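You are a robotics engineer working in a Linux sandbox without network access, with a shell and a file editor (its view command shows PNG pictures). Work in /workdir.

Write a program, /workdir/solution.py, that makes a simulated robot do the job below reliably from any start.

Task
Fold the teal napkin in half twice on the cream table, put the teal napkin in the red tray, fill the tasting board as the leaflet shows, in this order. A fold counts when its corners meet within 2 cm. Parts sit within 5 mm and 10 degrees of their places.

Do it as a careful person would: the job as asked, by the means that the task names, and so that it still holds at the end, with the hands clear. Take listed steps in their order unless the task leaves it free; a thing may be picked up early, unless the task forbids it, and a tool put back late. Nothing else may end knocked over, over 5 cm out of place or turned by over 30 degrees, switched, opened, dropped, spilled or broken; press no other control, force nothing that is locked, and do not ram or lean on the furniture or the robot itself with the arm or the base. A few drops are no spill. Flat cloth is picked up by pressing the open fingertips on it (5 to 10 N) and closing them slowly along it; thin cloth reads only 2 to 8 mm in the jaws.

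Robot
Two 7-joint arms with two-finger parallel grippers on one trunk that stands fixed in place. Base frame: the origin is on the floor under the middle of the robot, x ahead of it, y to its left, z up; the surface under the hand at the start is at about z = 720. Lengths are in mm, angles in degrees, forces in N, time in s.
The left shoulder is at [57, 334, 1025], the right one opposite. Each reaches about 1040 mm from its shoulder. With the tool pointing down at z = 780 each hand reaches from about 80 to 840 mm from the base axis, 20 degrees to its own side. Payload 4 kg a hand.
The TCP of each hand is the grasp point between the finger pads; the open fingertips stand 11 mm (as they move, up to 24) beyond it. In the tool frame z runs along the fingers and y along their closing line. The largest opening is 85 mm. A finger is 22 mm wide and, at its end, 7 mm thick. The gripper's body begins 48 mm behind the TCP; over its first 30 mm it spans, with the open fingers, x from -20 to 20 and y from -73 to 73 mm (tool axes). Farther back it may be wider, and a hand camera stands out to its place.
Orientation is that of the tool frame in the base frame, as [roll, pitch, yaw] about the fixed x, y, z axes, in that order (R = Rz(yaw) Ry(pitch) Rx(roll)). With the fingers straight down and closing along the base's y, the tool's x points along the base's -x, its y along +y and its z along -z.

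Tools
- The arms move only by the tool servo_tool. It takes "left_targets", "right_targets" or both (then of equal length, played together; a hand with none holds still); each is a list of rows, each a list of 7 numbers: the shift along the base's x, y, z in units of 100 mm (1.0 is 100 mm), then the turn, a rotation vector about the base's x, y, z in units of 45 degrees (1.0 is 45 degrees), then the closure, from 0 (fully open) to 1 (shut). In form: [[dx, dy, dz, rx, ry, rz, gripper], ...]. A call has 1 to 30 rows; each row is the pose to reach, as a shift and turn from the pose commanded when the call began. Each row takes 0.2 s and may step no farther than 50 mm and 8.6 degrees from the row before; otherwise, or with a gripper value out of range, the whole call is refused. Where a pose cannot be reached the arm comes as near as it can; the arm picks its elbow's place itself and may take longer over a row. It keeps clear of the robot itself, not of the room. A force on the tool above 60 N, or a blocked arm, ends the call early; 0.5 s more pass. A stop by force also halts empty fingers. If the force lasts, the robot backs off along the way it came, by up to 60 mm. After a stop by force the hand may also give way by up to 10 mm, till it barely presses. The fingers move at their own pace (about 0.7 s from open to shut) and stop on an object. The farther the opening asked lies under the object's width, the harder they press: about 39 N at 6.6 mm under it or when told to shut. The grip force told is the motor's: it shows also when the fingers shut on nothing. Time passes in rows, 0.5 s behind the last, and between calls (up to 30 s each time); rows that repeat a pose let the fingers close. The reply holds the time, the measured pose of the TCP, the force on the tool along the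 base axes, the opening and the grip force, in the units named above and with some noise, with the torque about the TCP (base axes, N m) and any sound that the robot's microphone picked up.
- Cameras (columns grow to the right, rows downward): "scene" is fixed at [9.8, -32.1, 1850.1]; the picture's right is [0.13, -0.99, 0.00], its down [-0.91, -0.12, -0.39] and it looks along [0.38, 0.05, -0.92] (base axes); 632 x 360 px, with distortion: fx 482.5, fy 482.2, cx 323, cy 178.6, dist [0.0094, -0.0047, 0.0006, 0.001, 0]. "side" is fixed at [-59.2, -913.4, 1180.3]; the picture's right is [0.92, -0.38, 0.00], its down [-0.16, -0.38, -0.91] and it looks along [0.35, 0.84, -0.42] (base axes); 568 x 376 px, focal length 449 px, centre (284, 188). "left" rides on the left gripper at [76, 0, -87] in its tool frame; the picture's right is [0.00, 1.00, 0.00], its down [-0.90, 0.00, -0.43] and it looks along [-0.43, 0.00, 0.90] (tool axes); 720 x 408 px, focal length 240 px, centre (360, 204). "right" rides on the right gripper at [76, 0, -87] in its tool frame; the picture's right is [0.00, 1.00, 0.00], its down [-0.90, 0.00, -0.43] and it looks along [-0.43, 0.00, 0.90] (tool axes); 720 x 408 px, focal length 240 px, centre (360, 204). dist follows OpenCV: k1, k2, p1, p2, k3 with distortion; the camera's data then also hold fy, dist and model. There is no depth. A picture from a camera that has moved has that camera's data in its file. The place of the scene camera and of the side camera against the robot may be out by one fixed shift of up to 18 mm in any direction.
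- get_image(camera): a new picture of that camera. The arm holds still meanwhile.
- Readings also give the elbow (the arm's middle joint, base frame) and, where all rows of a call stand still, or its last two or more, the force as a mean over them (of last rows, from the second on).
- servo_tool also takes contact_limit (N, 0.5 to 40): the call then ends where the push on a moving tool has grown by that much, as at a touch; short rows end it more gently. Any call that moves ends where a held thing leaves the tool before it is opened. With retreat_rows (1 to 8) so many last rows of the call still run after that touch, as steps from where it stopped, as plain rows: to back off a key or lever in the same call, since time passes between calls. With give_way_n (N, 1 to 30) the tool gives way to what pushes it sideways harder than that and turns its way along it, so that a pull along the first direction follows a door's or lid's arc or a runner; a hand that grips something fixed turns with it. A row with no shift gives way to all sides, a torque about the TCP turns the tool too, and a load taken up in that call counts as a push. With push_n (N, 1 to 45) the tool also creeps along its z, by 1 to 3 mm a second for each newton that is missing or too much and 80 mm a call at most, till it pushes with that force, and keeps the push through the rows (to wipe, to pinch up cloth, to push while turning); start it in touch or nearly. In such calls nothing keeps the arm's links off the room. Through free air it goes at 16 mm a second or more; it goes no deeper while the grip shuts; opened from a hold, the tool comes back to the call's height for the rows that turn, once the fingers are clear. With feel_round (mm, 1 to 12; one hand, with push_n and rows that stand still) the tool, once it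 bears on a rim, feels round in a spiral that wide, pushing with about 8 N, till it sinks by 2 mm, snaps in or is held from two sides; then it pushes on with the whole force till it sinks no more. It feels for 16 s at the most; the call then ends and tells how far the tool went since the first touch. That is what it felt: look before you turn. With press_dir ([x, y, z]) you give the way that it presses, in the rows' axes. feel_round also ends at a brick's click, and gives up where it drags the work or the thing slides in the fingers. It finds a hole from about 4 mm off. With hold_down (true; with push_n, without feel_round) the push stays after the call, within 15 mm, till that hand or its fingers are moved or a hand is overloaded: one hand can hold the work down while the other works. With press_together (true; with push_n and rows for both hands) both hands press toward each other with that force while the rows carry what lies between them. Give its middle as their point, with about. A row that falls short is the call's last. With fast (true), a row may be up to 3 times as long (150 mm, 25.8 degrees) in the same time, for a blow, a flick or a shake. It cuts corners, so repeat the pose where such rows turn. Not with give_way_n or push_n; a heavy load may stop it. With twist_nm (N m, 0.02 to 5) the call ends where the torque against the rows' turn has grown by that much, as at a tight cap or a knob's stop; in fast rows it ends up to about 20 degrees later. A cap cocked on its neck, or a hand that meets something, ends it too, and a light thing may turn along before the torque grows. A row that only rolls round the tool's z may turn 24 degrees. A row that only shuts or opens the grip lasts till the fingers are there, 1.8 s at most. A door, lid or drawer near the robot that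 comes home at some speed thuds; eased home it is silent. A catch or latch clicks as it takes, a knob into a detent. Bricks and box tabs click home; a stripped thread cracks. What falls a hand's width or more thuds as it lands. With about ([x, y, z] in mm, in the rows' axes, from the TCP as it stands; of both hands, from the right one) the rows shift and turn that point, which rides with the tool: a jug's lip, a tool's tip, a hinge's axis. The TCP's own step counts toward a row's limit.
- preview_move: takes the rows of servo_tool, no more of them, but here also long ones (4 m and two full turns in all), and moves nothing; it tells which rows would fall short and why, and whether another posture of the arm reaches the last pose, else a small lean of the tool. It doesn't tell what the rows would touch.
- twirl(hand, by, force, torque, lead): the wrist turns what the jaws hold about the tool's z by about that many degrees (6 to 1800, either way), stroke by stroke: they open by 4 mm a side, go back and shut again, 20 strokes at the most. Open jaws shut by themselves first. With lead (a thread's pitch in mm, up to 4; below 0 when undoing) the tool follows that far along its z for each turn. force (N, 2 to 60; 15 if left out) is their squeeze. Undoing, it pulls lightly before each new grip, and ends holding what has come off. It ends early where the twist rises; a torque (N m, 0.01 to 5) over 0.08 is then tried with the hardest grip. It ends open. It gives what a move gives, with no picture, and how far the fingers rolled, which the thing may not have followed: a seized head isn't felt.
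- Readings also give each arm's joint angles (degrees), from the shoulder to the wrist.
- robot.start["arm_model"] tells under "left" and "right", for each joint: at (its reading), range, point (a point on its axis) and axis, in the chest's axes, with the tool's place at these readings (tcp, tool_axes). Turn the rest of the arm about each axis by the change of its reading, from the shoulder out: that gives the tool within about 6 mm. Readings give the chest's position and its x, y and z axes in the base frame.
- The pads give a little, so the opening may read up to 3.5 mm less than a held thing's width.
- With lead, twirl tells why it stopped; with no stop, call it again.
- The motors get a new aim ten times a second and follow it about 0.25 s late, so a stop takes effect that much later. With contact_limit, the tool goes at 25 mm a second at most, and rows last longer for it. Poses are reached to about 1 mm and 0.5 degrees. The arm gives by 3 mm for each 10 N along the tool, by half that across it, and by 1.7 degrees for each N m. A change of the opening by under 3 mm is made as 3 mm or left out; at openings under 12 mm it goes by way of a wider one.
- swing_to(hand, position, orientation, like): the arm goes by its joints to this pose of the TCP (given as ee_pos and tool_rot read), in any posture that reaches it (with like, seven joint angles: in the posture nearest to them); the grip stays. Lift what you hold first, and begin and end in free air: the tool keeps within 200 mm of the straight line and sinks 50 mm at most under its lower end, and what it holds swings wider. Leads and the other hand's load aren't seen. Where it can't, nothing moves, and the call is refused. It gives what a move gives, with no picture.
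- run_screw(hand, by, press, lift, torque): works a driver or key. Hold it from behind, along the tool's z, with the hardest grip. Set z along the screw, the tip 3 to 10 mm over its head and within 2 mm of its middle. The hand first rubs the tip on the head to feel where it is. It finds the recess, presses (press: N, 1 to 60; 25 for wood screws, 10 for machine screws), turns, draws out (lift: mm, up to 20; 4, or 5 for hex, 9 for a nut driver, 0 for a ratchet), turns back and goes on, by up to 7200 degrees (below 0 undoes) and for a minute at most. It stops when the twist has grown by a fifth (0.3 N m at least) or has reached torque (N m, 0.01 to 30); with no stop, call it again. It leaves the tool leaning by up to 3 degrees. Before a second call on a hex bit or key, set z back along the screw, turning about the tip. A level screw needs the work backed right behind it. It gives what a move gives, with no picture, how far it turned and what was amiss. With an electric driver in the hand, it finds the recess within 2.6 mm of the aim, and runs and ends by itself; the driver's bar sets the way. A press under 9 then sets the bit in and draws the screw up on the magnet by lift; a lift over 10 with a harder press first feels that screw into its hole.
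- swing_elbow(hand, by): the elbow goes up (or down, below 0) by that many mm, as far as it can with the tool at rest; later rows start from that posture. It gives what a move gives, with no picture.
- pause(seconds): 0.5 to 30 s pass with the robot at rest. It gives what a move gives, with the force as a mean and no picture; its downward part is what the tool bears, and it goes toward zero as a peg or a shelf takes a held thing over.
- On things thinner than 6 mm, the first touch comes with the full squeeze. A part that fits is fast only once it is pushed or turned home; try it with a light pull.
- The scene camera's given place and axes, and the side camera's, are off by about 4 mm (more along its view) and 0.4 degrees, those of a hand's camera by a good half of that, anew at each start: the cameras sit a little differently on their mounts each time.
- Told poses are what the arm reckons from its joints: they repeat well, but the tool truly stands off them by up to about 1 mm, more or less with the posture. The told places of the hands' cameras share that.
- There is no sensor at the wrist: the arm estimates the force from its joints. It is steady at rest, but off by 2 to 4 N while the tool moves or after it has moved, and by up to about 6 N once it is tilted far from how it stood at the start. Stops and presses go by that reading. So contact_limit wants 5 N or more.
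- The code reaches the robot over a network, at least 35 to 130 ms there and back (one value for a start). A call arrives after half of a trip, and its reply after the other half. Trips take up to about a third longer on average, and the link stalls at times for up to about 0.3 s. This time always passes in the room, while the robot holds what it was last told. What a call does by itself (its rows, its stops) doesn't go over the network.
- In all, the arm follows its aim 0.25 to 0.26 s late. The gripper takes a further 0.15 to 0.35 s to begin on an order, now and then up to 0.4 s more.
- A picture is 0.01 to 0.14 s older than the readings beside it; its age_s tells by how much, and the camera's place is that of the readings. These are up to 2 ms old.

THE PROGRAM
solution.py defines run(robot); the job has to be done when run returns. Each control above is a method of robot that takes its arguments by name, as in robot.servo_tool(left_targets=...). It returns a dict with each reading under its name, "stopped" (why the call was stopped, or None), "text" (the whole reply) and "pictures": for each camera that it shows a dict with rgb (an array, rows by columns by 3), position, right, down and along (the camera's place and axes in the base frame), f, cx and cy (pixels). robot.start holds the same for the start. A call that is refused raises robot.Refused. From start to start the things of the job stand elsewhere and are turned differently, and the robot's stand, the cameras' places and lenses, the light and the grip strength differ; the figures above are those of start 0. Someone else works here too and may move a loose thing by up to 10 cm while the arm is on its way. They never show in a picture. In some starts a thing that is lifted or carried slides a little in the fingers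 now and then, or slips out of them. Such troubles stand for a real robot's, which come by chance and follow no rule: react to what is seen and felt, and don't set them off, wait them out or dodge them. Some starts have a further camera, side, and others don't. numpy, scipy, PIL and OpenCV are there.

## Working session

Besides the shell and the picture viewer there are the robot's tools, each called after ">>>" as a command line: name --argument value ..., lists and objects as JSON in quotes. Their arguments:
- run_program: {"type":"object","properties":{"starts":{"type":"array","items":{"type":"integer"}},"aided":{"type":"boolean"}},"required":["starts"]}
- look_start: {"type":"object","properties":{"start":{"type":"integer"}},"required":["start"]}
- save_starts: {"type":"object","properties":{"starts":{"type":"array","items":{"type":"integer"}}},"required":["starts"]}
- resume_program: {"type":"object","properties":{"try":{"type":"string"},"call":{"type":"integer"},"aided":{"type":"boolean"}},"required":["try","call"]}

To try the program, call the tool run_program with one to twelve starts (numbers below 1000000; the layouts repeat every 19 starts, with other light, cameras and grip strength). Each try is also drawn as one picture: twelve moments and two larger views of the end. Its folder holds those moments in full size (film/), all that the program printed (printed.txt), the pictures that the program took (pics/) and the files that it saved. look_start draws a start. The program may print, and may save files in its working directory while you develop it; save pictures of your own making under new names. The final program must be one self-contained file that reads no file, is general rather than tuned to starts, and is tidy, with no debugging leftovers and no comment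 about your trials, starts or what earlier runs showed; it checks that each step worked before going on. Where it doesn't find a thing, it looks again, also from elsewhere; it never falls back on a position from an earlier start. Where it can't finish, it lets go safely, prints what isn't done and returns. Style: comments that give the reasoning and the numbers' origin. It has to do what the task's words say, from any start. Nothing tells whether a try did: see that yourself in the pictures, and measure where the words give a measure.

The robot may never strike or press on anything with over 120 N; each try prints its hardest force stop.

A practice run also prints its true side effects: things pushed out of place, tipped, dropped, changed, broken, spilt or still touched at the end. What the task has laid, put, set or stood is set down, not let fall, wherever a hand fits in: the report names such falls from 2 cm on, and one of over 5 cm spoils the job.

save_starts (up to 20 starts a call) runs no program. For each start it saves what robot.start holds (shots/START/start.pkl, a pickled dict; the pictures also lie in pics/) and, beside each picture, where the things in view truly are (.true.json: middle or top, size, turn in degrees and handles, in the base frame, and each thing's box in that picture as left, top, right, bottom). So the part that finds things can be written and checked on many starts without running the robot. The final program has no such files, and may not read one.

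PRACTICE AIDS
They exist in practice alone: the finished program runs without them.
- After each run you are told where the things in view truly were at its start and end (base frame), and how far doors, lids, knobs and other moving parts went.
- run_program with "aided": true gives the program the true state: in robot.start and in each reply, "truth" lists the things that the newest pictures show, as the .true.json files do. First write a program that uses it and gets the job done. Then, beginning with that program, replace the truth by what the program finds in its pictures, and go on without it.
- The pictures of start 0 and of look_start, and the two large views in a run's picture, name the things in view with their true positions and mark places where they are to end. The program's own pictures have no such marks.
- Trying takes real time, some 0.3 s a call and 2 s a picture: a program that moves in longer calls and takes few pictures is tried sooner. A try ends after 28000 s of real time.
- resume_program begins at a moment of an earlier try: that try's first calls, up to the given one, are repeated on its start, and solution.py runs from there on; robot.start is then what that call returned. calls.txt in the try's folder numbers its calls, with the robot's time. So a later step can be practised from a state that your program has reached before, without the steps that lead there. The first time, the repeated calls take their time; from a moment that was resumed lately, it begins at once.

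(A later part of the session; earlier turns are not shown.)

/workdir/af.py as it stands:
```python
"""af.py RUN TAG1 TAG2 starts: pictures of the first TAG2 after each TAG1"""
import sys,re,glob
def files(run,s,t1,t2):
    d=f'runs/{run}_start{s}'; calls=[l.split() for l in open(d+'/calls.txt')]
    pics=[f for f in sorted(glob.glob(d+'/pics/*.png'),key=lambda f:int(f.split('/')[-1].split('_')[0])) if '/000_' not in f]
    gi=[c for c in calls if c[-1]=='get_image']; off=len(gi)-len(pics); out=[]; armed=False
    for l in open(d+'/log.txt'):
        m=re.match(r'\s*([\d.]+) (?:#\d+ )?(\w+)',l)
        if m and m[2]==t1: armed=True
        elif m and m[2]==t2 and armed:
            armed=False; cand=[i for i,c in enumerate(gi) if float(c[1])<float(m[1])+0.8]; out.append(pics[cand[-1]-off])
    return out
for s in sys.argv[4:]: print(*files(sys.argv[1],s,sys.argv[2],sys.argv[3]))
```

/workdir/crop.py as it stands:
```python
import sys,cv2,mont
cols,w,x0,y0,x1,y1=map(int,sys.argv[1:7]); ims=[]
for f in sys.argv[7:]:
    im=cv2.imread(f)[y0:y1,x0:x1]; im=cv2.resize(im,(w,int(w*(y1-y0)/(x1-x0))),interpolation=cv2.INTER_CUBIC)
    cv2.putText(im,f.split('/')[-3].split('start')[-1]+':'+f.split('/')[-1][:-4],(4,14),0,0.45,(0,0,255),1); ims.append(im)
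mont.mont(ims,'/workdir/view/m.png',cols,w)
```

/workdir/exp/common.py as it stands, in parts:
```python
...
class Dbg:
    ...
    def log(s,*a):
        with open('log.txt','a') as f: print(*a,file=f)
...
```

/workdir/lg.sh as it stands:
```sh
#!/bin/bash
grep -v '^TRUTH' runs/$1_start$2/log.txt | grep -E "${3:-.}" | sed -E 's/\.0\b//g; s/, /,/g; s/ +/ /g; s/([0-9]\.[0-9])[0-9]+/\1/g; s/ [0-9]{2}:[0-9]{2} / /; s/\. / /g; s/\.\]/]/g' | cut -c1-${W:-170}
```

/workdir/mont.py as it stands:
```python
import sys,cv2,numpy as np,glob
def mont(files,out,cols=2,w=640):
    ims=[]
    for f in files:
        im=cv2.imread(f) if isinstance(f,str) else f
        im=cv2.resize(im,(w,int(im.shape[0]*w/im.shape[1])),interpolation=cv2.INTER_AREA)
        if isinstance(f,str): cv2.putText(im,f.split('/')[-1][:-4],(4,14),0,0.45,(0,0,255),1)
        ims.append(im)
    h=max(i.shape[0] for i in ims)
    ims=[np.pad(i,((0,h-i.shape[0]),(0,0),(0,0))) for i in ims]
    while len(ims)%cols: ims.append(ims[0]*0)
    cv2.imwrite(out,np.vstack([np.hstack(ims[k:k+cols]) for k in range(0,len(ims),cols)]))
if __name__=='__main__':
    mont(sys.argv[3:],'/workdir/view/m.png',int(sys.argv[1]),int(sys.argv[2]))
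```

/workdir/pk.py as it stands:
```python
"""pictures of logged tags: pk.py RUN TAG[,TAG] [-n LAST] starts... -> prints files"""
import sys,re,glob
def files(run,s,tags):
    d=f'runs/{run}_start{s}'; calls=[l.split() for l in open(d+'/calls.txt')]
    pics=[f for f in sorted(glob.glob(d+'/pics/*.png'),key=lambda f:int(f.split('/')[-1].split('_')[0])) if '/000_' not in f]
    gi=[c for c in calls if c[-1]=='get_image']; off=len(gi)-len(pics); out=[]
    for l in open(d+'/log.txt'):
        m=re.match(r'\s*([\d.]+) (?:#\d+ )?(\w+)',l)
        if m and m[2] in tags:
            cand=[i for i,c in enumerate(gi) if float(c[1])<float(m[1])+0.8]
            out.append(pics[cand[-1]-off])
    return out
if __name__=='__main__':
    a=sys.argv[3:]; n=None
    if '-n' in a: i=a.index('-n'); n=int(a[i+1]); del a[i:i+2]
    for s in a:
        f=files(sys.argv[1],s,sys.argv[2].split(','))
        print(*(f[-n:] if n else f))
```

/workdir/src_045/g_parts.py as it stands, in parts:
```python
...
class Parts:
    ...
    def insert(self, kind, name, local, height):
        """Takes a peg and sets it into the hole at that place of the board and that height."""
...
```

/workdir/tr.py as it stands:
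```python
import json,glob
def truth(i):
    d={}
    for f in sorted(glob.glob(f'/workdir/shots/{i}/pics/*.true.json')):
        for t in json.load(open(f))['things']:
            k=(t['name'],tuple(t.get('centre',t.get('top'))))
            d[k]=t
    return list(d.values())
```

>>> resume_program --try "046_start57" --call 139 --aided true

```text
start 57: the program ran to its end; ended at 360 s after 20 calls; force stops 0; side effects: tf napkin is still touched; picture: runs/053_start57/film.png
truly, at the start (base frame, mm): teal napkin middle [493.0, -136.0, 740.0], its own corners [[496.0, -26.0, 721.0], [550.0, -143.0, 739.0], [552.0, -195.0, 721.0], [437.0, -163.0, 721.0]], 21% lying open; cream table top [505.0, -100.0, 720.0], turned -90.0 degrees; red tray top [384.0, -403.0, 724.0], turned -84.0 degrees; vanilla taster middle [428.0, 224.0, 750.0], turned 161.0 degrees; wafer roll middle [557.0, 356.0, 762.0], turned -95.0 degrees; gelato spoon middle [547.0, 237.0, 771.0], turned -95.0 degrees; strawberry taster middle [460.0, 82.0, 750.0], turned -44.0 degrees; wafer roll middle [554.0, 317.0, 762.0], turned -95.0 degrees; gelato spoon middle [543.0, 197.0, 771.0], turned -95.0 degrees; chocolate taster middle [466.0, 393.0, 750.0], turned 99.0 degrees; wafer roll middle [550.0, 277.0, 762.0], turned -95.0 degrees; gelato spoon middle [540.0, 157.0, 771.0], turned -95.0 degrees; table number middle [536.0, 117.0, 771.0], turned -95.0 degrees; garnish rack middle [547.0, 237.0, 734.0], turned -95.0 degrees; tasting leaflet middle [699.0, 310.0, 853.0], turned -90.0 degrees; tasting board middle [330.0, 225.0, 730.0], turned -90.0 degrees
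truly, at the end (base frame, mm): teal napkin middle [453.0, -161.0, 834.0], its own corners [[468.0, -236.0, 767.0], [431.0, -232.0, 766.0], [438.0, -235.0, 762.0], [458.0, -230.0, 764.0]], 5% lying open; cream table top [505.0, -100.0, 720.0], turned -90.0 degrees; red tray top [384.0, -483.0, 724.0], turned -84.0 degrees; vanilla taster middle [428.0, 224.0, 750.0], turned 161.0 degrees; wafer roll middle [557.0, 356.0, 762.0], turned -95.0 degrees; gelato spoon middle [547.0, 237.0, 771.0], turned -95.0 degrees; strawberry taster middle [460.0, 82.0, 750.0], turned -44.0 degrees; wafer roll middle [554.0, 317.0, 762.0], turned -95.0 degrees; gelato spoon middle [543.0, 197.0, 771.0], turned -95.0 degrees; chocolate taster middle [466.0, 393.0, 750.0], turned 99.0 degrees; wafer roll middle [550.0, 277.0, 762.0], turned -95.0 degrees; gelato spoon middle [540.0, 157.0, 771.0], turned -95.0 degrees; table number middle [536.0, 117.0, 771.0], turned -95.0 degrees; red tray middle [384.0, -483.0, 730.0], turned -84.0 degrees; garnish rack middle [547.0, 237.0, 734.0], turned -95.0 degrees; tasting board middle [330.0, 225.0, 730.0], turned -90.0 degrees
```

>>> resume_program --try "046_start57" --call 139 --aided true

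```text
start 57: the program ran to its end; ended at 370 s after 19 calls; force stops 0; side effects: tf napkin is still touched; picture: runs/054_start57/film.png
truly, at the start (base frame, mm): teal napkin middle [493.0, -136.0, 740.0], its own corners [[496.0, -26.0, 721.0], [550.0, -143.0, 739.0], [552.0, -195.0, 721.0], [437.0, -163.0, 721.0]], 21% lying open; cream table top [505.0, -100.0, 720.0], turned -90.0 degrees; red tray top [384.0, -403.0, 724.0], turned -84.0 degrees; vanilla taster middle [428.0, 224.0, 750.0], turned 161.0 degrees; wafer roll middle [557.0, 356.0, 762.0], turned -95.0 degrees; gelato spoon middle [547.0, 237.0, 771.0], turned -95.0 degrees; strawberry taster middle [460.0, 82.0, 750.0], turned -44.0 degrees; wafer roll middle [554.0, 317.0, 762.0], turned -95.0 degrees; gelato spoon middle [543.0, 197.0, 771.0], turned -95.0 degrees; chocolate taster middle [466.0, 393.0, 750.0], turned 99.0 degrees; wafer roll middle [550.0, 277.0, 762.0], turned -95.0 degrees; gelato spoon middle [540.0, 157.0, 771.0], turned -95.0 degrees; table number middle [536.0, 117.0, 771.0], turned -95.0 degrees; garnish rack middle [547.0, 237.0, 734.0], turned -95.0 degrees; tasting leaflet middle [699.0, 310.0, 853.0], turned -90.0 degrees; tasting board middle [330.0, 225.0, 730.0], turned -90.0 degrees
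truly, at the end (base frame, mm): teal napkin middle [453.0, -148.0, 810.0], its own corners [[460.0, -235.0, 749.0], [436.0, -227.0, 748.0], [424.0, -182.0, 721.0], [478.0, -173.0, 721.0]], 8% lying open; cream table top [505.0, -100.0, 720.0], turned -90.0 degrees; red tray top [384.0, -483.0, 724.0], turned -84.0 degrees; vanilla taster middle [428.0, 224.0, 750.0], turned 161.0 degrees; wafer roll middle [557.0, 356.0, 762.0], turned -95.0 degrees; gelato spoon middle [547.0, 237.0, 771.0], turned -95.0 degrees; strawberry taster middle [460.0, 82.0, 750.0], turned -44.0 degrees; wafer roll middle [554.0, 317.0, 762.0], turned -95.0 degrees; gelato spoon middle [543.0, 197.0, 771.0], turned -95.0 degrees; chocolate taster middle [466.0, 393.0, 750.0], turned 99.0 degrees; wafer roll middle [550.0, 277.0, 762.0], turned -95.0 degrees; gelato spoon middle [540.0, 157.0, 771.0], turned -95.0 degrees; table number middle [536.0, 117.0, 771.0], turned -95.0 degrees; red tray middle [384.0, -483.0, 730.0], turned -84.0 degrees; garnish rack middle [547.0, 237.0, 734.0], turned -95.0 degrees; tasting board middle [330.0, 225.0, 730.0], turned -90.0 degrees
```

>>> resume_program --try "046_start57" --call 139 --aided true

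```text
start 57: the program ran to its end; ended at 388 s after 17 calls; force stops 0; side effects: tf napkin is still touched; picture: runs/055_start57/film.png
truly, at the start (base frame, mm): teal napkin middle [493.0, -136.0, 740.0], its own corners [[496.0, -26.0, 721.0], [550.0, -143.0, 739.0], [552.0, -195.0, 721.0], [437.0, -163.0, 721.0]], 21% lying open; cream table top [505.0, -100.0, 720.0], turned -90.0 degrees; red tray top [384.0, -403.0, 724.0], turned -84.0 degrees; vanilla taster middle [428.0, 224.0, 750.0], turned 161.0 degrees; wafer roll middle [557.0, 356.0, 762.0], turned -95.0 degrees; gelato spoon middle [547.0, 237.0, 771.0], turned -95.0 degrees; strawberry taster middle [460.0, 82.0, 750.0], turned -44.0 degrees; wafer roll middle [554.0, 317.0, 762.0], turned -95.0 degrees; gelato spoon middle [543.0, 197.0, 771.0], turned -95.0 degrees; chocolate taster middle [466.0, 393.0, 750.0], turned 99.0 degrees; wafer roll middle [550.0, 277.0, 762.0], turned -95.0 degrees; gelato spoon middle [540.0, 157.0, 771.0], turned -95.0 degrees; table number middle [536.0, 117.0, 771.0], turned -95.0 degrees; garnish rack middle [547.0, 237.0, 734.0], turned -95.0 degrees; tasting leaflet middle [699.0, 310.0, 853.0], turned -90.0 degrees; tasting board middle [330.0, 225.0, 730.0], turned -90.0 degrees
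truly, at the end (base frame, mm): teal napkin middle [452.0, -162.0, 833.0], its own corners [[466.0, -236.0, 765.0], [429.0, -229.0, 766.0], [435.0, -236.0, 761.0], [447.0, -224.0, 751.0]], 7% lying open; cream table top [505.0, -100.0, 720.0], turned -90.0 degrees; red tray top [384.0, -483.0, 724.0], turned -84.0 degrees; vanilla taster middle [428.0, 224.0, 750.0], turned 161.0 degrees; wafer roll middle [557.0, 356.0, 762.0], turned -95.0 degrees; gelato spoon middle [547.0, 237.0, 771.0], turned -95.0 degrees; strawberry taster middle [460.0, 82.0, 750.0], turned -44.0 degrees; wafer roll middle [554.0, 317.0, 762.0], turned -95.0 degrees; gelato spoon middle [543.0, 197.0, 771.0], turned -95.0 degrees; chocolate taster middle [466.0, 393.0, 750.0], turned 99.0 degrees; wafer roll middle [550.0, 277.0, 762.0], turned -95.0 degrees; gelato spoon middle [540.0, 157.0, 771.0], turned -95.0 degrees; table number middle [536.0, 117.0, 771.0], turned -95.0 degrees; red tray middle [384.0, -483.0, 730.0], turned -84.0 degrees; garnish rack middle [547.0, 237.0, 734.0], turned -95.0 degrees; tasting board middle [330.0, 225.0, 730.0], turned -90.0 degrees
```

>>> resume_program --try "046_start57" --call 139 --aided true

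```text
start 57: the program ran to its end; ended at 374 s after 20 calls; force stops 0; side effects: tf napkin is still touched; picture: runs/056_start57/film.png
truly, at the start (base frame, mm): teal napkin middle [493.0, -136.0, 740.0], its own corners [[496.0, -26.0, 721.0], [550.0, -143.0, 739.0], [552.0, -195.0, 721.0], [437.0, -163.0, 721.0]], 21% lying open; cream table top [505.0, -100.0, 720.0], turned -90.0 degrees; red tray top [384.0, -403.0, 724.0], turned -84.0 degrees; vanilla taster middle [428.0, 224.0, 750.0], turned 161.0 degrees; wafer roll middle [557.0, 356.0, 762.0], turned -95.0 degrees; gelato spoon middle [547.0, 237.0, 771.0], turned -95.0 degrees; strawberry taster middle [460.0, 82.0, 750.0], turned -44.0 degrees; wafer roll middle [554.0, 317.0, 762.0], turned -95.0 degrees; gelato spoon middle [543.0, 197.0, 771.0], turned -95.0 degrees; chocolate taster middle [466.0, 393.0, 750.0], turned 99.0 degrees; wafer roll middle [550.0, 277.0, 762.0], turned -95.0 degrees; gelato spoon middle [540.0, 157.0, 771.0], turned -95.0 degrees; table number middle [536.0, 117.0, 771.0], turned -95.0 degrees; garnish rack middle [547.0, 237.0, 734.0], turned -95.0 degrees; tasting leaflet middle [699.0, 310.0, 853.0], turned -90.0 degrees; tasting board middle [330.0, 225.0, 730.0], turned -90.0 degrees
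truly, at the end (base frame, mm): teal napkin middle [449.0, -167.0, 837.0], its own corners [[450.0, -250.0, 781.0], [426.0, -225.0, 769.0], [429.0, -238.0, 764.0], [441.0, -243.0, 767.0]], 7% lying open; cream table top [505.0, -100.0, 720.0], turned -90.0 degrees; red tray top [384.0, -483.0, 724.0], turned -84.0 degrees; vanilla taster middle [428.0, 224.0, 750.0], turned 161.0 degrees; wafer roll middle [557.0, 356.0, 762.0], turned -95.0 degrees; gelato spoon middle [547.0, 237.0, 771.0], turned -95.0 degrees; strawberry taster middle [460.0, 82.0, 750.0], turned -44.0 degrees; wafer roll middle [554.0, 317.0, 762.0], turned -95.0 degrees; gelato spoon middle [543.0, 197.0, 771.0], turned -95.0 degrees; chocolate taster middle [466.0, 393.0, 750.0], turned 99.0 degrees; wafer roll middle [550.0, 277.0, 762.0], turned -95.0 degrees; gelato spoon middle [540.0, 157.0, 771.0], turned -95.0 degrees; table number middle [536.0, 117.0, 771.0], turned -95.0 degrees; red tray middle [384.0, -483.0, 730.0], turned -84.0 degrees; garnish rack middle [547.0, 237.0, 734.0], turned -95.0 degrees; tasting board middle [330.0, 225.0, 730.0], turned -90.0 degrees
```

```bash
cd /workdir; for r in 052 053 054 055 056; do W=110 ./lg.sh $r 57 | grep -v -E 'spot|area|look| st | above '; done; python3 crop.py 5 340 260 130 460 330 $(for r in 052 053 054 055 056; do ls runs/${r}_start57/pics/*right.png | tail -n +2; done)
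```

```text
VARIANT /workdir/q/00.py p2(n,gv(n),lead=3,stages=3,pics=True)
347.5 #13 stage [[591,-229,727],[305,-214,729],[304,-218,724],[595,-230,721]] d 286 6 291 7 x 287 291 top 750 
 wad l 3.2/22 r 6.8/2
 again l 3.2/22 r 3.6/5
 wad l 3.2/22 r 3.6/5
 again l 3.2/22 r 3.6/6
 wad l 3.2/22 r 3.6/6
 again l 3.2/22 r 2.8/22
 pinched l 3.2/22 r 2.8/22
370.6 #18 pinched [[573,-236,726],[326,-227,728],[324,-231,724],[588,-229,721]] d 247 6 264 17 x 249 262 top 7
373.8 #20 hang [[460,-234,766],[430,-230,767],[439,-233,763],[455,-221,745]] d 30 10 27 25 x 21 34 top 918 ope
 l 3.2/22 r 2.8/22
VARIANT /workdir/q/01.py seq(n,gv(n))
347.3 #13 stage [[599,-207,727],[303,-196,729],[302,-200,724],[603,-208,721]] d 296 6 301 7 x 297 300 top 758 
 wad l 3.2/22 r 3.2/9
 again l 3.2/22 r 3.2/14
 pinched l 3.2/22 r 3.2/14
356.4 #18 pinched [[572,-234,727],[329,-225,728],[327,-228,723],[574,-232,721]] d 243 6 247 7 x 245 245 top 75
359.7 #20 hang [[468,-236,767],[432,-232,766],[439,-236,762],[457,-230,764]] d 36 9 19 13 x 29 25 top 918 open
 l 3.2/22 r 3.2/14
VARIANT /workdir/q/02.py p2(n,gv(n,opening=48),lead=2,stages=3,pics=True)
346 #13 stage [[597,-234,727],[302,-218,728],[300,-221,724],[602,-235,721]] d 295 5 302 8 x 297 301 top 738 op
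 wad l 5.6/4 r 6.4/4
 again l 4/5 r 3.6/4
 wad l 4/5 r 3.6/4
 again l 2.8/22 r 2/22
 pinched l 2.8/22 r 2/22
366.3 #17 pinched [[585,-232,727],[314,-217,729],[309,-219,725],[597,-226,721]] d 271 7 288 15 x 276 283 top 7
370.3 #19 hang [[460,-235,749],[436,-228,748],[424,-182,721],[478,-173,721]] d 25 55 55 70 x 70 74 top 902 ope
 l 2.8/22 r 2/22
VARIANT /workdir/q/03.py p2(n,gv(n,tilt=(-2,0)),force=10)
 wad l 2.8/18 r 6.8/2
 again l 2.8/18 r 4.4/3
 wad l 2.8/18 r 4.4/3
 again l 2.8/18 r 3.2/8
 wad l 2.8/18 r 3.2/8
 again l 2.8/18 r 3.6/5
 pinched l 2.8/18 r 3.6/5
384.2 #15 pinched [[573,-235,727],[326,-227,728],[325,-231,724],[579,-235,721]] d 247 6 254 8 x 248 253 top 75
387.4 #17 hang [[467,-236,765],[429,-229,766],[435,-236,761],[448,-224,751]] d 39 10 20 26 x 32 25 top 916 ope
 l 2.8/18 r 3.2/5
VARIANT /workdir/q/04.py p2(n,gv(n,opening=82),stages=3,pics=True)
344.9 #13 stage [[585,-238,727],[312,-226,728],[311,-230,723],[590,-240,721]] d 273 6 279 8 x 274 278 top 746 
 wad l 3.6/6 r 3.6/22
 again l 3.2/10 r 3.6/22
 wad l 3.2/10 r 3.6/22
 again l 3.6/7 r 3.6/22
 wad l 3.6/7 r 3.6/22
 again l 5.2/3 r 3.6/22
 pinched l 5.2/3 r 3.6/22
370.9 #18 pinched [[555,-246,727],[333,-225,728],[331,-228,724],[569,-242,721]] d 223 5 238 16 x 225 237 top 7
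374.2 #20 hang [[450,-250,781],[426,-225,770],[429,-238,764],[441,-243,767]] d 36 15 13 18 x 30 24 top 919 ope
 l 2.8/22 r 3.6/22
```

View /workdir/view/m.png

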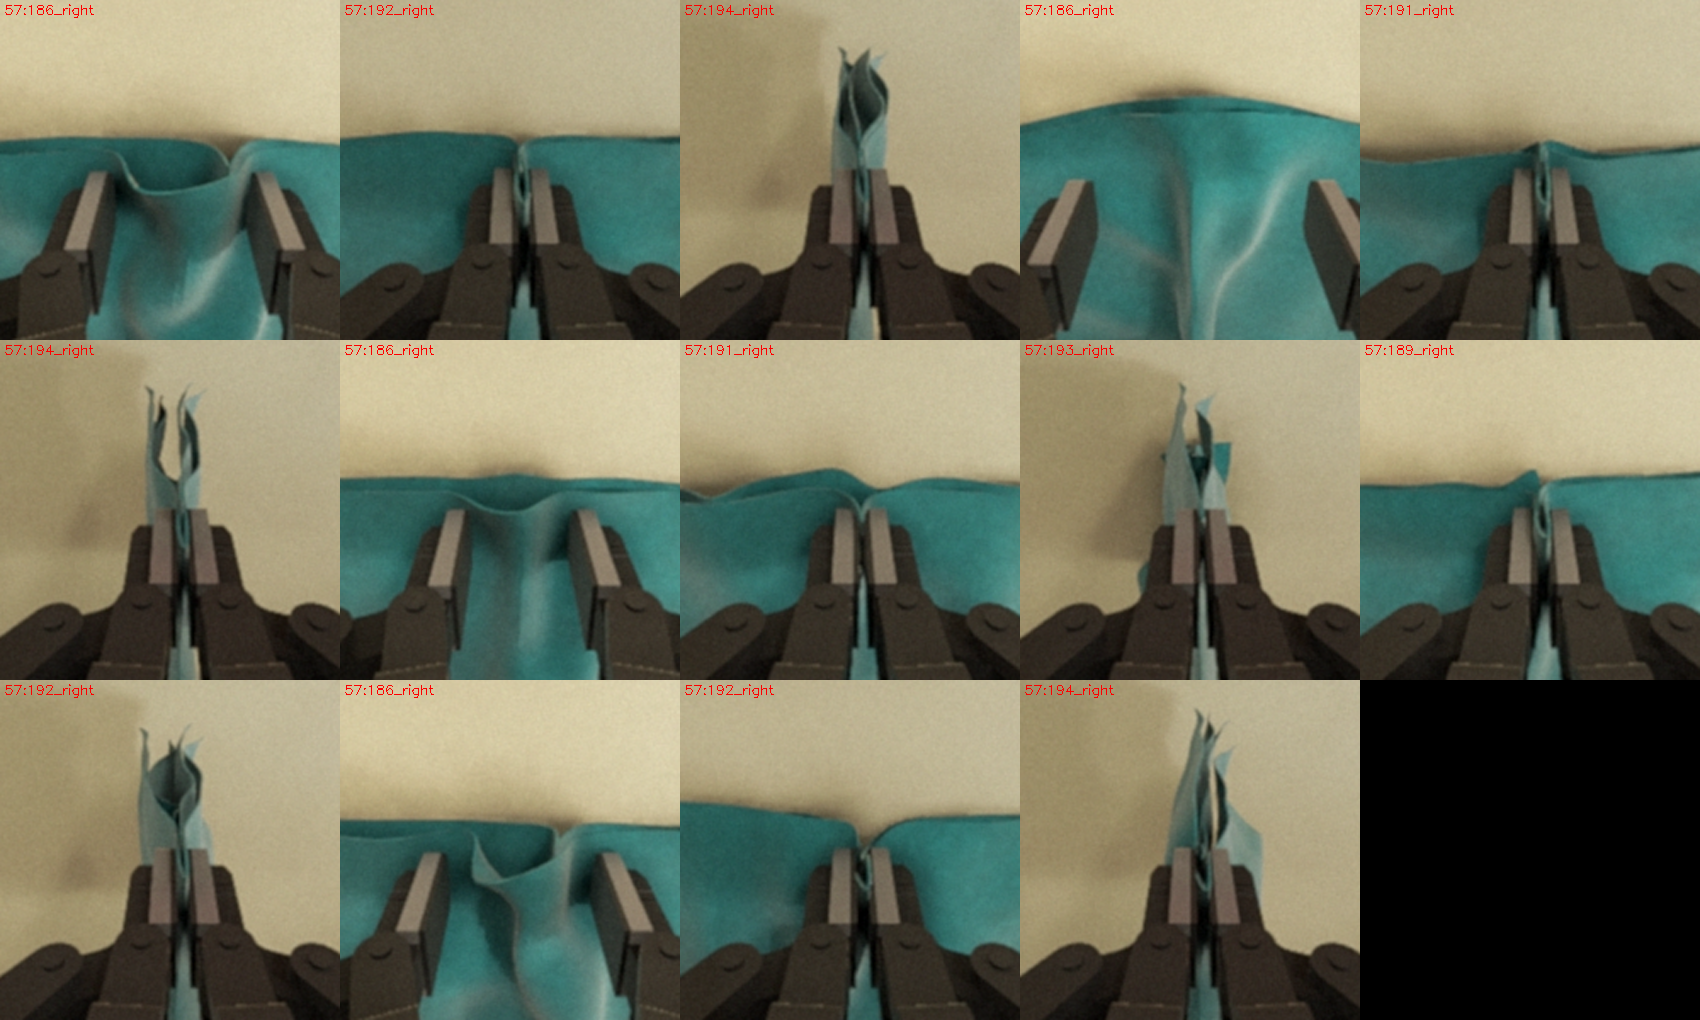

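```bash
cd /workdir && python3 ss.py 046
```

```text
57 
  73 look(0.19)[130 55 119 149] R34:2.0 fan(0.57)x443/49 L46:2.0 hem tent(0.58)x348/120 L36:0.0 L46:2.0 flat False -1.0 trailed[292 283 316 302] 
  212 look(0.96)[304 297 312 305] pulled[313 311 316 314] 
  246 look(0.99)[309 310 310 309] FLAT246
58 
  94 look(0.19)[111 71 132 129] R34:2.0 fan(0.49)x447/50 L46:2.0 hem tent(0.49)x413/63 L46:1.7 flat False -1.0 trailed[302 287 309 303] 
  223 look(0.99)[302 308 307 296] pulled[308 314 310 308] 
  258 look(0.98)[305 313 301 297] FLAT257
59 
  94 look(0.20)[124 72 174 150] R34:1.7 fan(0.39)x425/82 L46:2.3 hem tent(0.47)x433/110 L36:0.0 L46:2.1 flat False -1.0 trailed[290 294 303 295] 
  218 look(0.98)[307 297 302 291] pulled[309 312 306 305] 
  249 look(0.97)[305 310 297 293] FLAT248
60 
  90 look(0.24)[108 99 202 151] R34:2.4 fan(0.39)x410/137 L46:1.9 hem tent(0.44)x422/108 L46:1.7 flat False -1.0 trailed[278 300 304 269] 
  208 look(0.95)[300 303 303 281] R46:1.9 L46:1.7 flat True 1.0 trailed[290 296 277 303] 
  275 look(0.98)[308 299 285 303] R46:1.9 L46:1.7 flat True 1.0 trailed[288 294 287 304] 
  350 look(0.97)[311 293 287 304] R46:1.9 L46:1.7 flat True 1.0 trailed[289 295 286 304] 
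  424 look(0.97)[310 293 287 304] !
61 
  77 look(0.23)[103 98 167 136] R34:0.0 R44:1.9 fan(0.42)x348/128 L46:2.5 hem tent(0.49)x355/162 !no second corner shows 
  201 look(0.52)[267 311 156 242] R34:1.9 fan(0.49)x402/51 L46:1.9 hem tent(0.69)x423/181 L36:0.0 L46:2.5 flat False -1.0 trailed[311 308 297 281] 
  362 look(0.99)[309 300 311 302] FLAT362
62 
  93 look(0.22)[88 101 182 166] R34:2.0 fan(0.38)x410/41 L46:2.0 hem tent(0.57)x409/82 L46:2.0 flat False -1.0 trailed[297 295 314 290] 
  205 look(0.96)[295 305 312 302] pulled[307 313 314 311] 
  234 look(0.99)[307 313 310 306] FLAT233
63 !the fingers missed the part 
  115 look(0.21)[107 85 114 173] R34:2.0 fan(0.48)x445/41 L46:2.0 hem tent(0.61)x414/106 !no second corner shows 
  203 look(0.61)[280 294 190 310] R34:2.0 fan(0.31)x359/30 !the first grip was not on a corner 
  251 look(0.29)[137 247 270 118] R34:2.0 fan(0.45)x289/216 !the first grip was not on a corner 
  311 look(0.42)[62 231 59 266] R34:2.0 fan(0.32)x406/75 L34:1.5 tip tent(0.51)x429/9 L36:0.0 L46:2.4 flat False -1.0 trailed[242 276 299 269] 
  452 look(0.50)[252 272 296 291] !
65 
  102 look(0.23)[108 75 150 140] R34:3.2 fan(0.43)x385/20 L46:2.1 hem tent(0.48)x394/147 L36:1.6 flat False -1.0 trailed[204 186 159 281] 
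  235 look(0.35)[208 186 171 266] R34:2.1 fan(0.58)x436/9 L46:2.1 hem tent(0.63)x424/109 !no second corner shows 
  319 look(0.63)[197 307 296 305] R46:0.0 R56:0.7 R66:2.1 !the napkin's corner is no longer where it  
  394 look(0.64)[162 290 284 264] !
66 
  102 look(0.23)[122 62 144 165] R34:2.0 fan(0.51)x438/26 L46:2.0 hem tent(0.58)x417/88 R46:1.7 !the napkin's corner is no longer where it  
  205 look(0.60)[304 293 208 296] R46:2.0 L46:2.0 flat True -1.0 trailed[286 280 300 310] 
  270 look(0.96)[298 285 305 309] R46:2.0 L46:1.7 flat True 1.0 trailed[298 312 296 290] 
  335 look(0.97)[300 310 300 296] pulled[310 313 308 305] 
  363 look(1.00)[310 312 301 302] FLAT362
69 
  74 look(0.22)[116 72 154 152] R34:2.0 fan(0.34)x416/104 L46:0.0 L51:1.6 hem tent(0.68)x434/217 R46:2.0 !the napkin's corner is no longer where it  
  183 look(0.68)[299 133 285 282] R46:2.0 L46:2.4 flat True -1.0 trailed[300 224 258 283] 
  248 look(0.96)[300 259 278 300] R46:2.0 L46:1.6 flat True 1.0 trailed[298 246 311 306] 
  318 look(0.91)[289 268 308 302] R46:2.0 L46:1.6 flat True 1.0 trailed[315 221 286 288] 
  398 look(0.90)[314 220 291 300] !
71 
  55 look(0.22)[106 112 176 139] !the napkin's corner is no longer where it  
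  66 look(0.22)[106 112 176 139] R34:0.0 R44:2.1 fan(0.39)x307/117 !the first grip was not on a corner 
  133 look(0.37)[128 194 163 170] R34:1.7 fan(0.40)x402/85 L46:2.1 hem tent(0.55)x408/107 !no second corner shows 
  217 look(0.55)[299 222 287 199] R34:1.7 fan(0.40)x429/25 L46:2.1 hem tent(0.37)x405/50 L36:0.0 L46:2.1 flat False -1.0 trailed[300 311 292 287] 
  348 look(0.97)[298 310 294 306] pulled[311 313 309 311] 
  382 look(0.99)[302 307 307 309] FLAT382
74 !the fingers missed the part 
  115 look(0.21)[107 84 181 181] R34:1.6 fan(0.32)x374/123 L34:1.6 tip tent(0.44)x382/190 L46:1.6 flat False -1.0 trailed[295 142 295 294] 
  235 look(0.72)[299 141 311 280] R46:2.0 L46:2.0 flat True 1.0 trailed[313 287 293 289] 
  306 look(0.88)[311 221 309 310] R46:1.6 L46:2.0 flat True 1.0 trailed[300 309 294 290] 
  374 look(0.98)[301 308 295 298] pulled[307 309 311 306] 
  410 look(1.00)[307 309 303 300] FLAT409
```

```bash
cd /workdir && python3 mont.py 4 430 $(python3 pk.py 046 tent 61 63 65 71 66 69 74 | tr '\n' ' '); for s in 61 63 65 71 66 69; do grep -A1 ' tent ' runs/046_start$s/log.txt | sed -E 's/\.0\b//g; s/, /,/g; s/ d .*//' | cut -c1-330; done
```

```text
184.1 #73 tent [[592,-306,731],[380,-184,721],[586,49,721],[510,-87,721]]
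    area 0.49 False [313.  247.4] [([585,47],85,[289,29],354),([379,-185],97,[218,254],230),([559,-326],95,[23,54],30),([591,-311],65,[18,17],25)]
--
274.6 #109 tent [[484,84,732],[453,-54,721],[577,-328,749],[320,-177,723]]
    area 0.69 True [321.7 292.4] [([590,28],78,[29,29],338),([483,86],98,[308,114],406),([319,-178],99,[285,308],287),([566,-319],106,[17,287],23)]
186.5 #92 tent [[577,-229,772],[363,-71,739],[520,178,721],[419,17,721]]
    area 0.61 True [316.1 299.5] [([596,115],107,[99,64],332),([519,178],90,[284,100],398),([587,-228],54,[49,69],44)]
--
377.4 #170 tent [[586,147,721],[375,-68,721],[576,-279,771],[367,-71,723]]
    area 0.51 True [216.4 426.8] [([584,145],43,[44,59],408),([367,-70],96,[299,298],286),([583,-289],52,[323,17],49)]
182.5 #78 tent [[528,-361,773],[369,-270,721],[467,25,721],[372,-123,721]]
    area 0.48 True [386.3 174.6] [([548,-5],99,[44,44],339),([470,26],89,[113,69],373),([368,-122],105,[29,79],272),([367,-270],96,[144,104],178),([498,-350],93,[34,20],49),([534,-362],82,[322,40],45)]
--
300.3 #130 tent [[477,71,726],[372,-96,721],[528,-348,771],[298,-176,730]]
    area 0.63 True [317.  305.5] [([551,1],115,[101,48],334),([479,71],86,[307,102],405),([291,-170],115,[24,304],287)]
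199.9 #86 tent [[478,17,721],[339,-248,721],[524,-388,742],[362,-144,735]]
    area 0.55 True [205.8 414.9] [([538,-13],121,[64,322],347),([480,19],98,[133,68],381),([340,-250],101,[134,69],220),([519,-398],70,[23,79],58),([542,-370],116,[34,21],45)]
--
285.4 #121 tent [[529,-351,770],[417,-83,721],[503,50,721],[371,-103,721]]
    area 0.37 True [162.9 402.8] [([503,53],92,[54,67],390),([452,26],122,[88,54],370),([369,-100],95,[243,84],286),([538,-355],50,[109,33],46)]
167.7 #77 tent [[680,-304,746],[438,-133,721],[635,110,721],[501,-71,721]]
    area 0.58 True [317.  297.2] [([686,67],85,[66,24],352),([635,108],92,[309,66],395),([439,-134],100,[229,308],282),([685,-294],55,[34,28],22)]
148.2 #67 tent [[527,-297,764],[462,-3,723],[453,129,725],[288,-132,721]]
    area 0.68 False [312.6 312.3] [([455,129],85,[308,94],419),([288,-132],96,[282,308],282),([533,-303],28,[43,29],47)]
```

View /workdir/view/m.png

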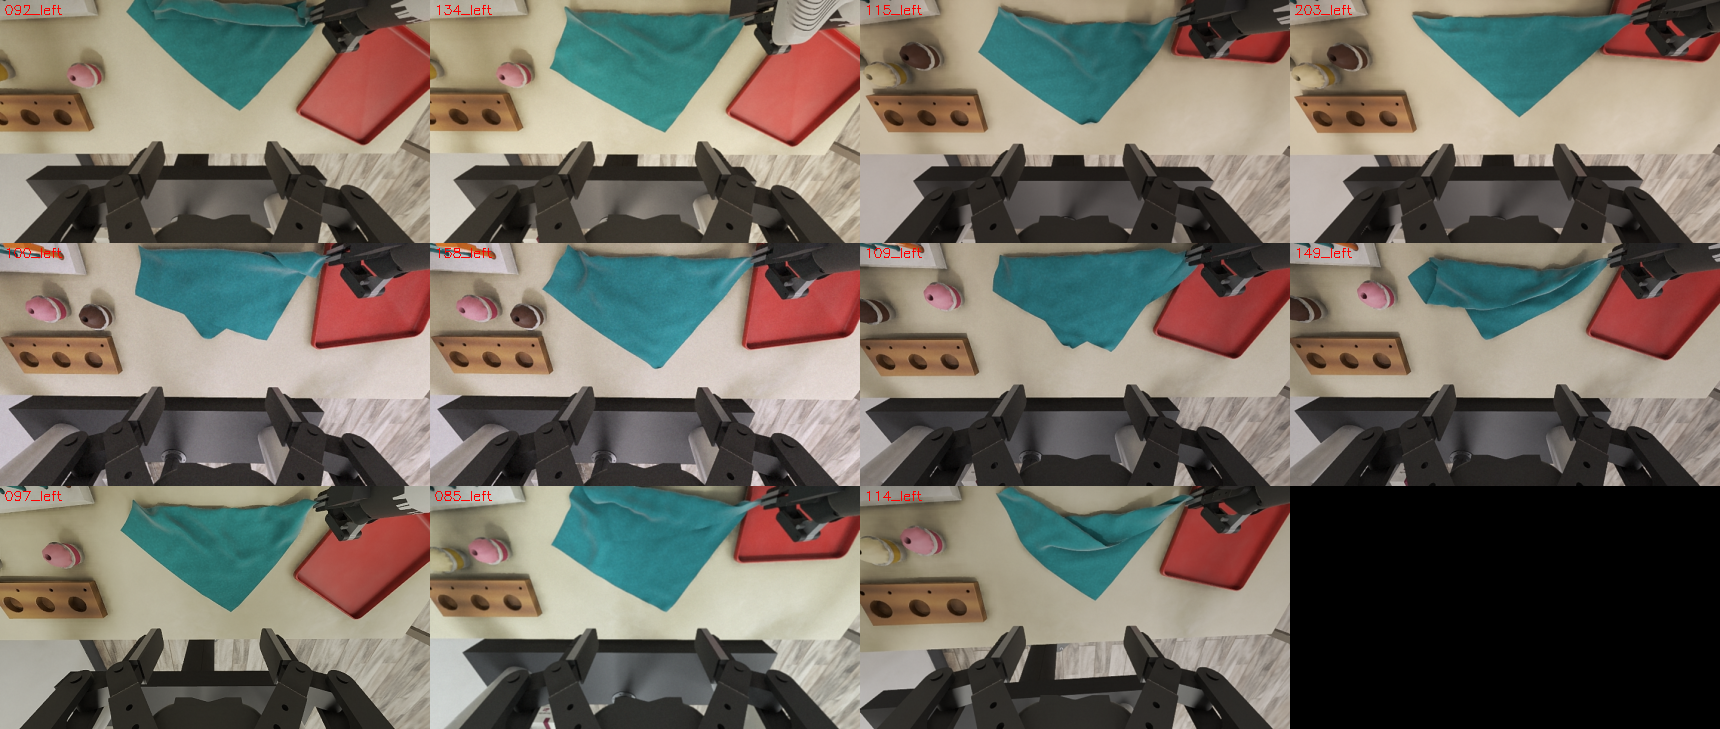

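```bash
cd /workdir && python3 crop.py 4 430 170 0 550 300 $(python3 pk.py 046 look -n 4 60 69) $(python3 af.py 046 trailed look 66 74 61| tr ' ' '\n' | head -8); for s in 60 69 66 74; do grep -A1 ' look ' runs/046_start$s/log.txt | grep -B1 -E 'area 0\.(8[5-9]|9)' | grep -v '^--' | sed -E 's/\.0\b//g; s/, /,/g; s/ d .*//' | cut -c1-250; done
```

```text
208.5 #100 look [[291,-290,731],[289,10,721],[592,22,721],[572,-280,731]]
    area 0.95 True [308.2 312.5] [([292,9],101,[300,300]),([287,-297],51,[33,173]),([570,-293],124,[29,233]),([592,21],87,[301,298])]
275.1 #131 look [[313,26,722],[620,-3,721],[600,-301,721],[316,-277,731]]
    area 0.98 True [315.2 316. ] [([311,28],88,[302,273]),([599,-303],83,[296,289]),([619,-5],96,[307,84])]
350.1 #161 look [[310,16,722],[620,-6,721],[607,-299,721],[320,-288,730]]
    area 0.97 True [314.8 313.2] [([308,18],90,[302,288]),([607,-301],83,[273,289]),([620,-8],96,[114,198])]
423.9 #191 look [[311,19,722],[620,-5,721],[607,-298,721],[320,-285,730]]
    area 0.97 True [315.  311.9] [([309,20],90,[302,284]),([308,-283],121,[29,298]),([606,-300],84,[228,289]),([618,-7],100,[104,203])]
247.7 #114 look [[588,-225,721],[540,71,721],[281,80,731],[289,-198,728]]
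    area 0.96 True [314.1 317.2] [([278,81],93,[283,218]),([290,-204],107,[103,283]),([588,-227],87,[233,292]),([556,89],105,[268,109])]
318.2 #147 look [[598,-206,721],[616,82,721],[356,145,732],[300,-158,721]]
    area 0.91 True [316.5 302.2] [([354,147],94,[307,243]),([301,-157],99,[296,307]),([596,-209],90,[59,296]),([633,76],78,[278,34])]
397.6 #180 look [[602,91,721],[289,70,721],[322,-148,721],[607,-209,721]]
    area 0.90 True [314.4 306.5] [([290,67],98,[263,298]),([314,-195],96,[88,262]),([605,-211],95,[94,63]),([603,91],91,[108,288])]
270.1 #127 look [[658,-246,727],[362,-216,726],[360,69,726],[665,63,728]]
    area 0.96 True [311.8 316.7] [([361,67],94,[203,306]),([365,-217],96,[295,83]),([659,-248],85,[303,295]),([668,63],93,[303,307])]
334.9 #156 look [[674,-222,727],[374,-212,724],[380,98,726],[679,74,729]]
    area 0.97 True [318.4 308.9] [([381,95],97,[308,299]),([377,-213],92,[224,308]),([672,-223],96,[69,84]),([680,74],100,[299,296])]
305.5 #143 look [[397,-6,721],[403,-317,728],[621,-350,721],[704,-52,727]]
    area 0.88 True [309.  311.8] [([397,-7],87,[273,308]),([401,-320],99,[171,302]),([626,-342],98,[198,54]),([705,-55],92,[309,243])]
373.8 #172 look [[676,-32,721],[376,-49,728],[391,-357,721],[685,-330,723]]
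    area 0.98 True [312.8 315.2] [([374,-48],99,[302,283]),([392,-359],87,[290,302]),([682,-331],95,[296,59]),([676,-33],99,[74,293])]
```

View /workdir/view/m.png

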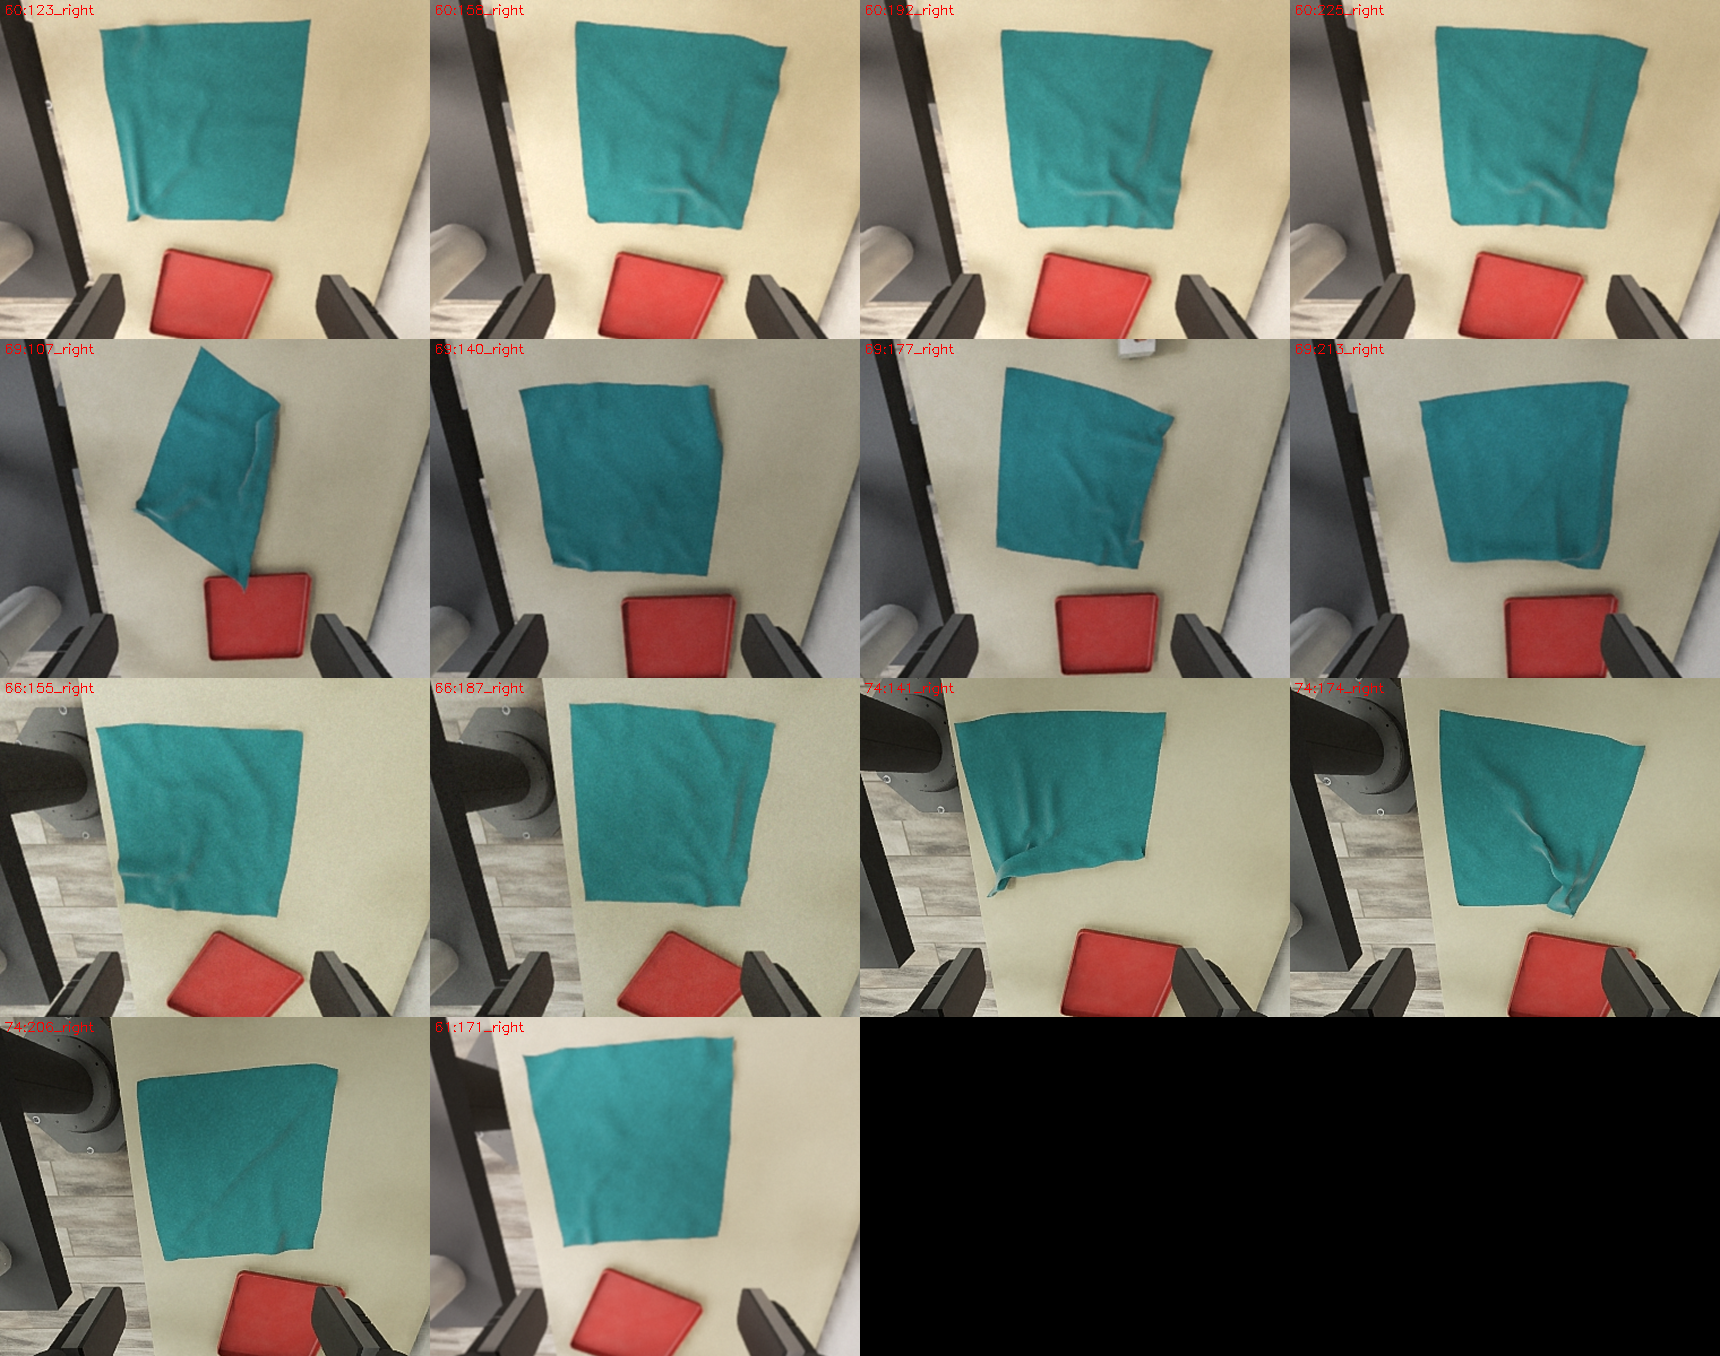

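```bash
cd /workdir && cat > /tmp/lost.py <<'E'
import re,glob,sys,json,numpy as np
from PIL import Image
sys.path.insert(0,'/workdir')
out=[]
for s in (65,66,69,71):
    d=f'runs/046_start{s}'; L=open(d+'/log.txt').read().split('\n')
    calls=[l.split() for l in open(d+'/calls.txt')]
    pics=[f for f in sorted(glob.glob(d+'/pics/*.png'),key=lambda f:int(f.split('/')[-1].split('_')[0])) if '/000_' not in f]
    gi=[c for c in calls if c[-1]=='get_image']; off=len(gi)-len(pics)
    for i,l in enumerate(L):
        if 'no longer' in l:
            t=float(next(x for x in L[i:] if ' look ' in x).split()[0])
            cand=[k for k,c in enumerate(gi) if float(c[1])<t-1]
            out+= [pics[cand[-2]-off],pics[cand[-1]-off]]
print(*out)
E
python3 mont.py 4 430 $(python3 /tmp/lost.py); python3 /tmp/lost.py; cat t5.py | head -30
```

```text
runs/046_start65/pics/198_left.png runs/046_start65/pics/203_right.png runs/046_start66/pics/117_right.png runs/046_start66/pics/119_right.png runs/046_start69/pics/099_left.png runs/046_start69/pics/105_right.png runs/046_start71/pics/032_right.png runs/046_start71/pics/035_right.png
from t4 import *
import tr,collections
R=collections.defaultdict(list); run=sys.argv[1]
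for s in map(int,sys.argv[2:]):
    import ds; T=ds.full(s%19); b=[t for t in T if t['name']=='tasting board'][0]['centre']; seen=set()
    for st,v,found,exp,foot,true,f in holes(run,s):
        k=st.split()[0]
        if st in seen: continue
        seen.add(st)
        if norm(foot[:2]-true[:2])<6: R[k+' foot-true'].append((foot-true))
        if k=='number': R['number hole-true'].append(found-(np.array([b[0]+30,b[1]+108,740])))
        R[k+' found-expected'].append(found-exp)
for k,v in sorted(R.items()): print(k,len(v),np.mean(v,0).round(1),np.std(v,0).round(1))
```

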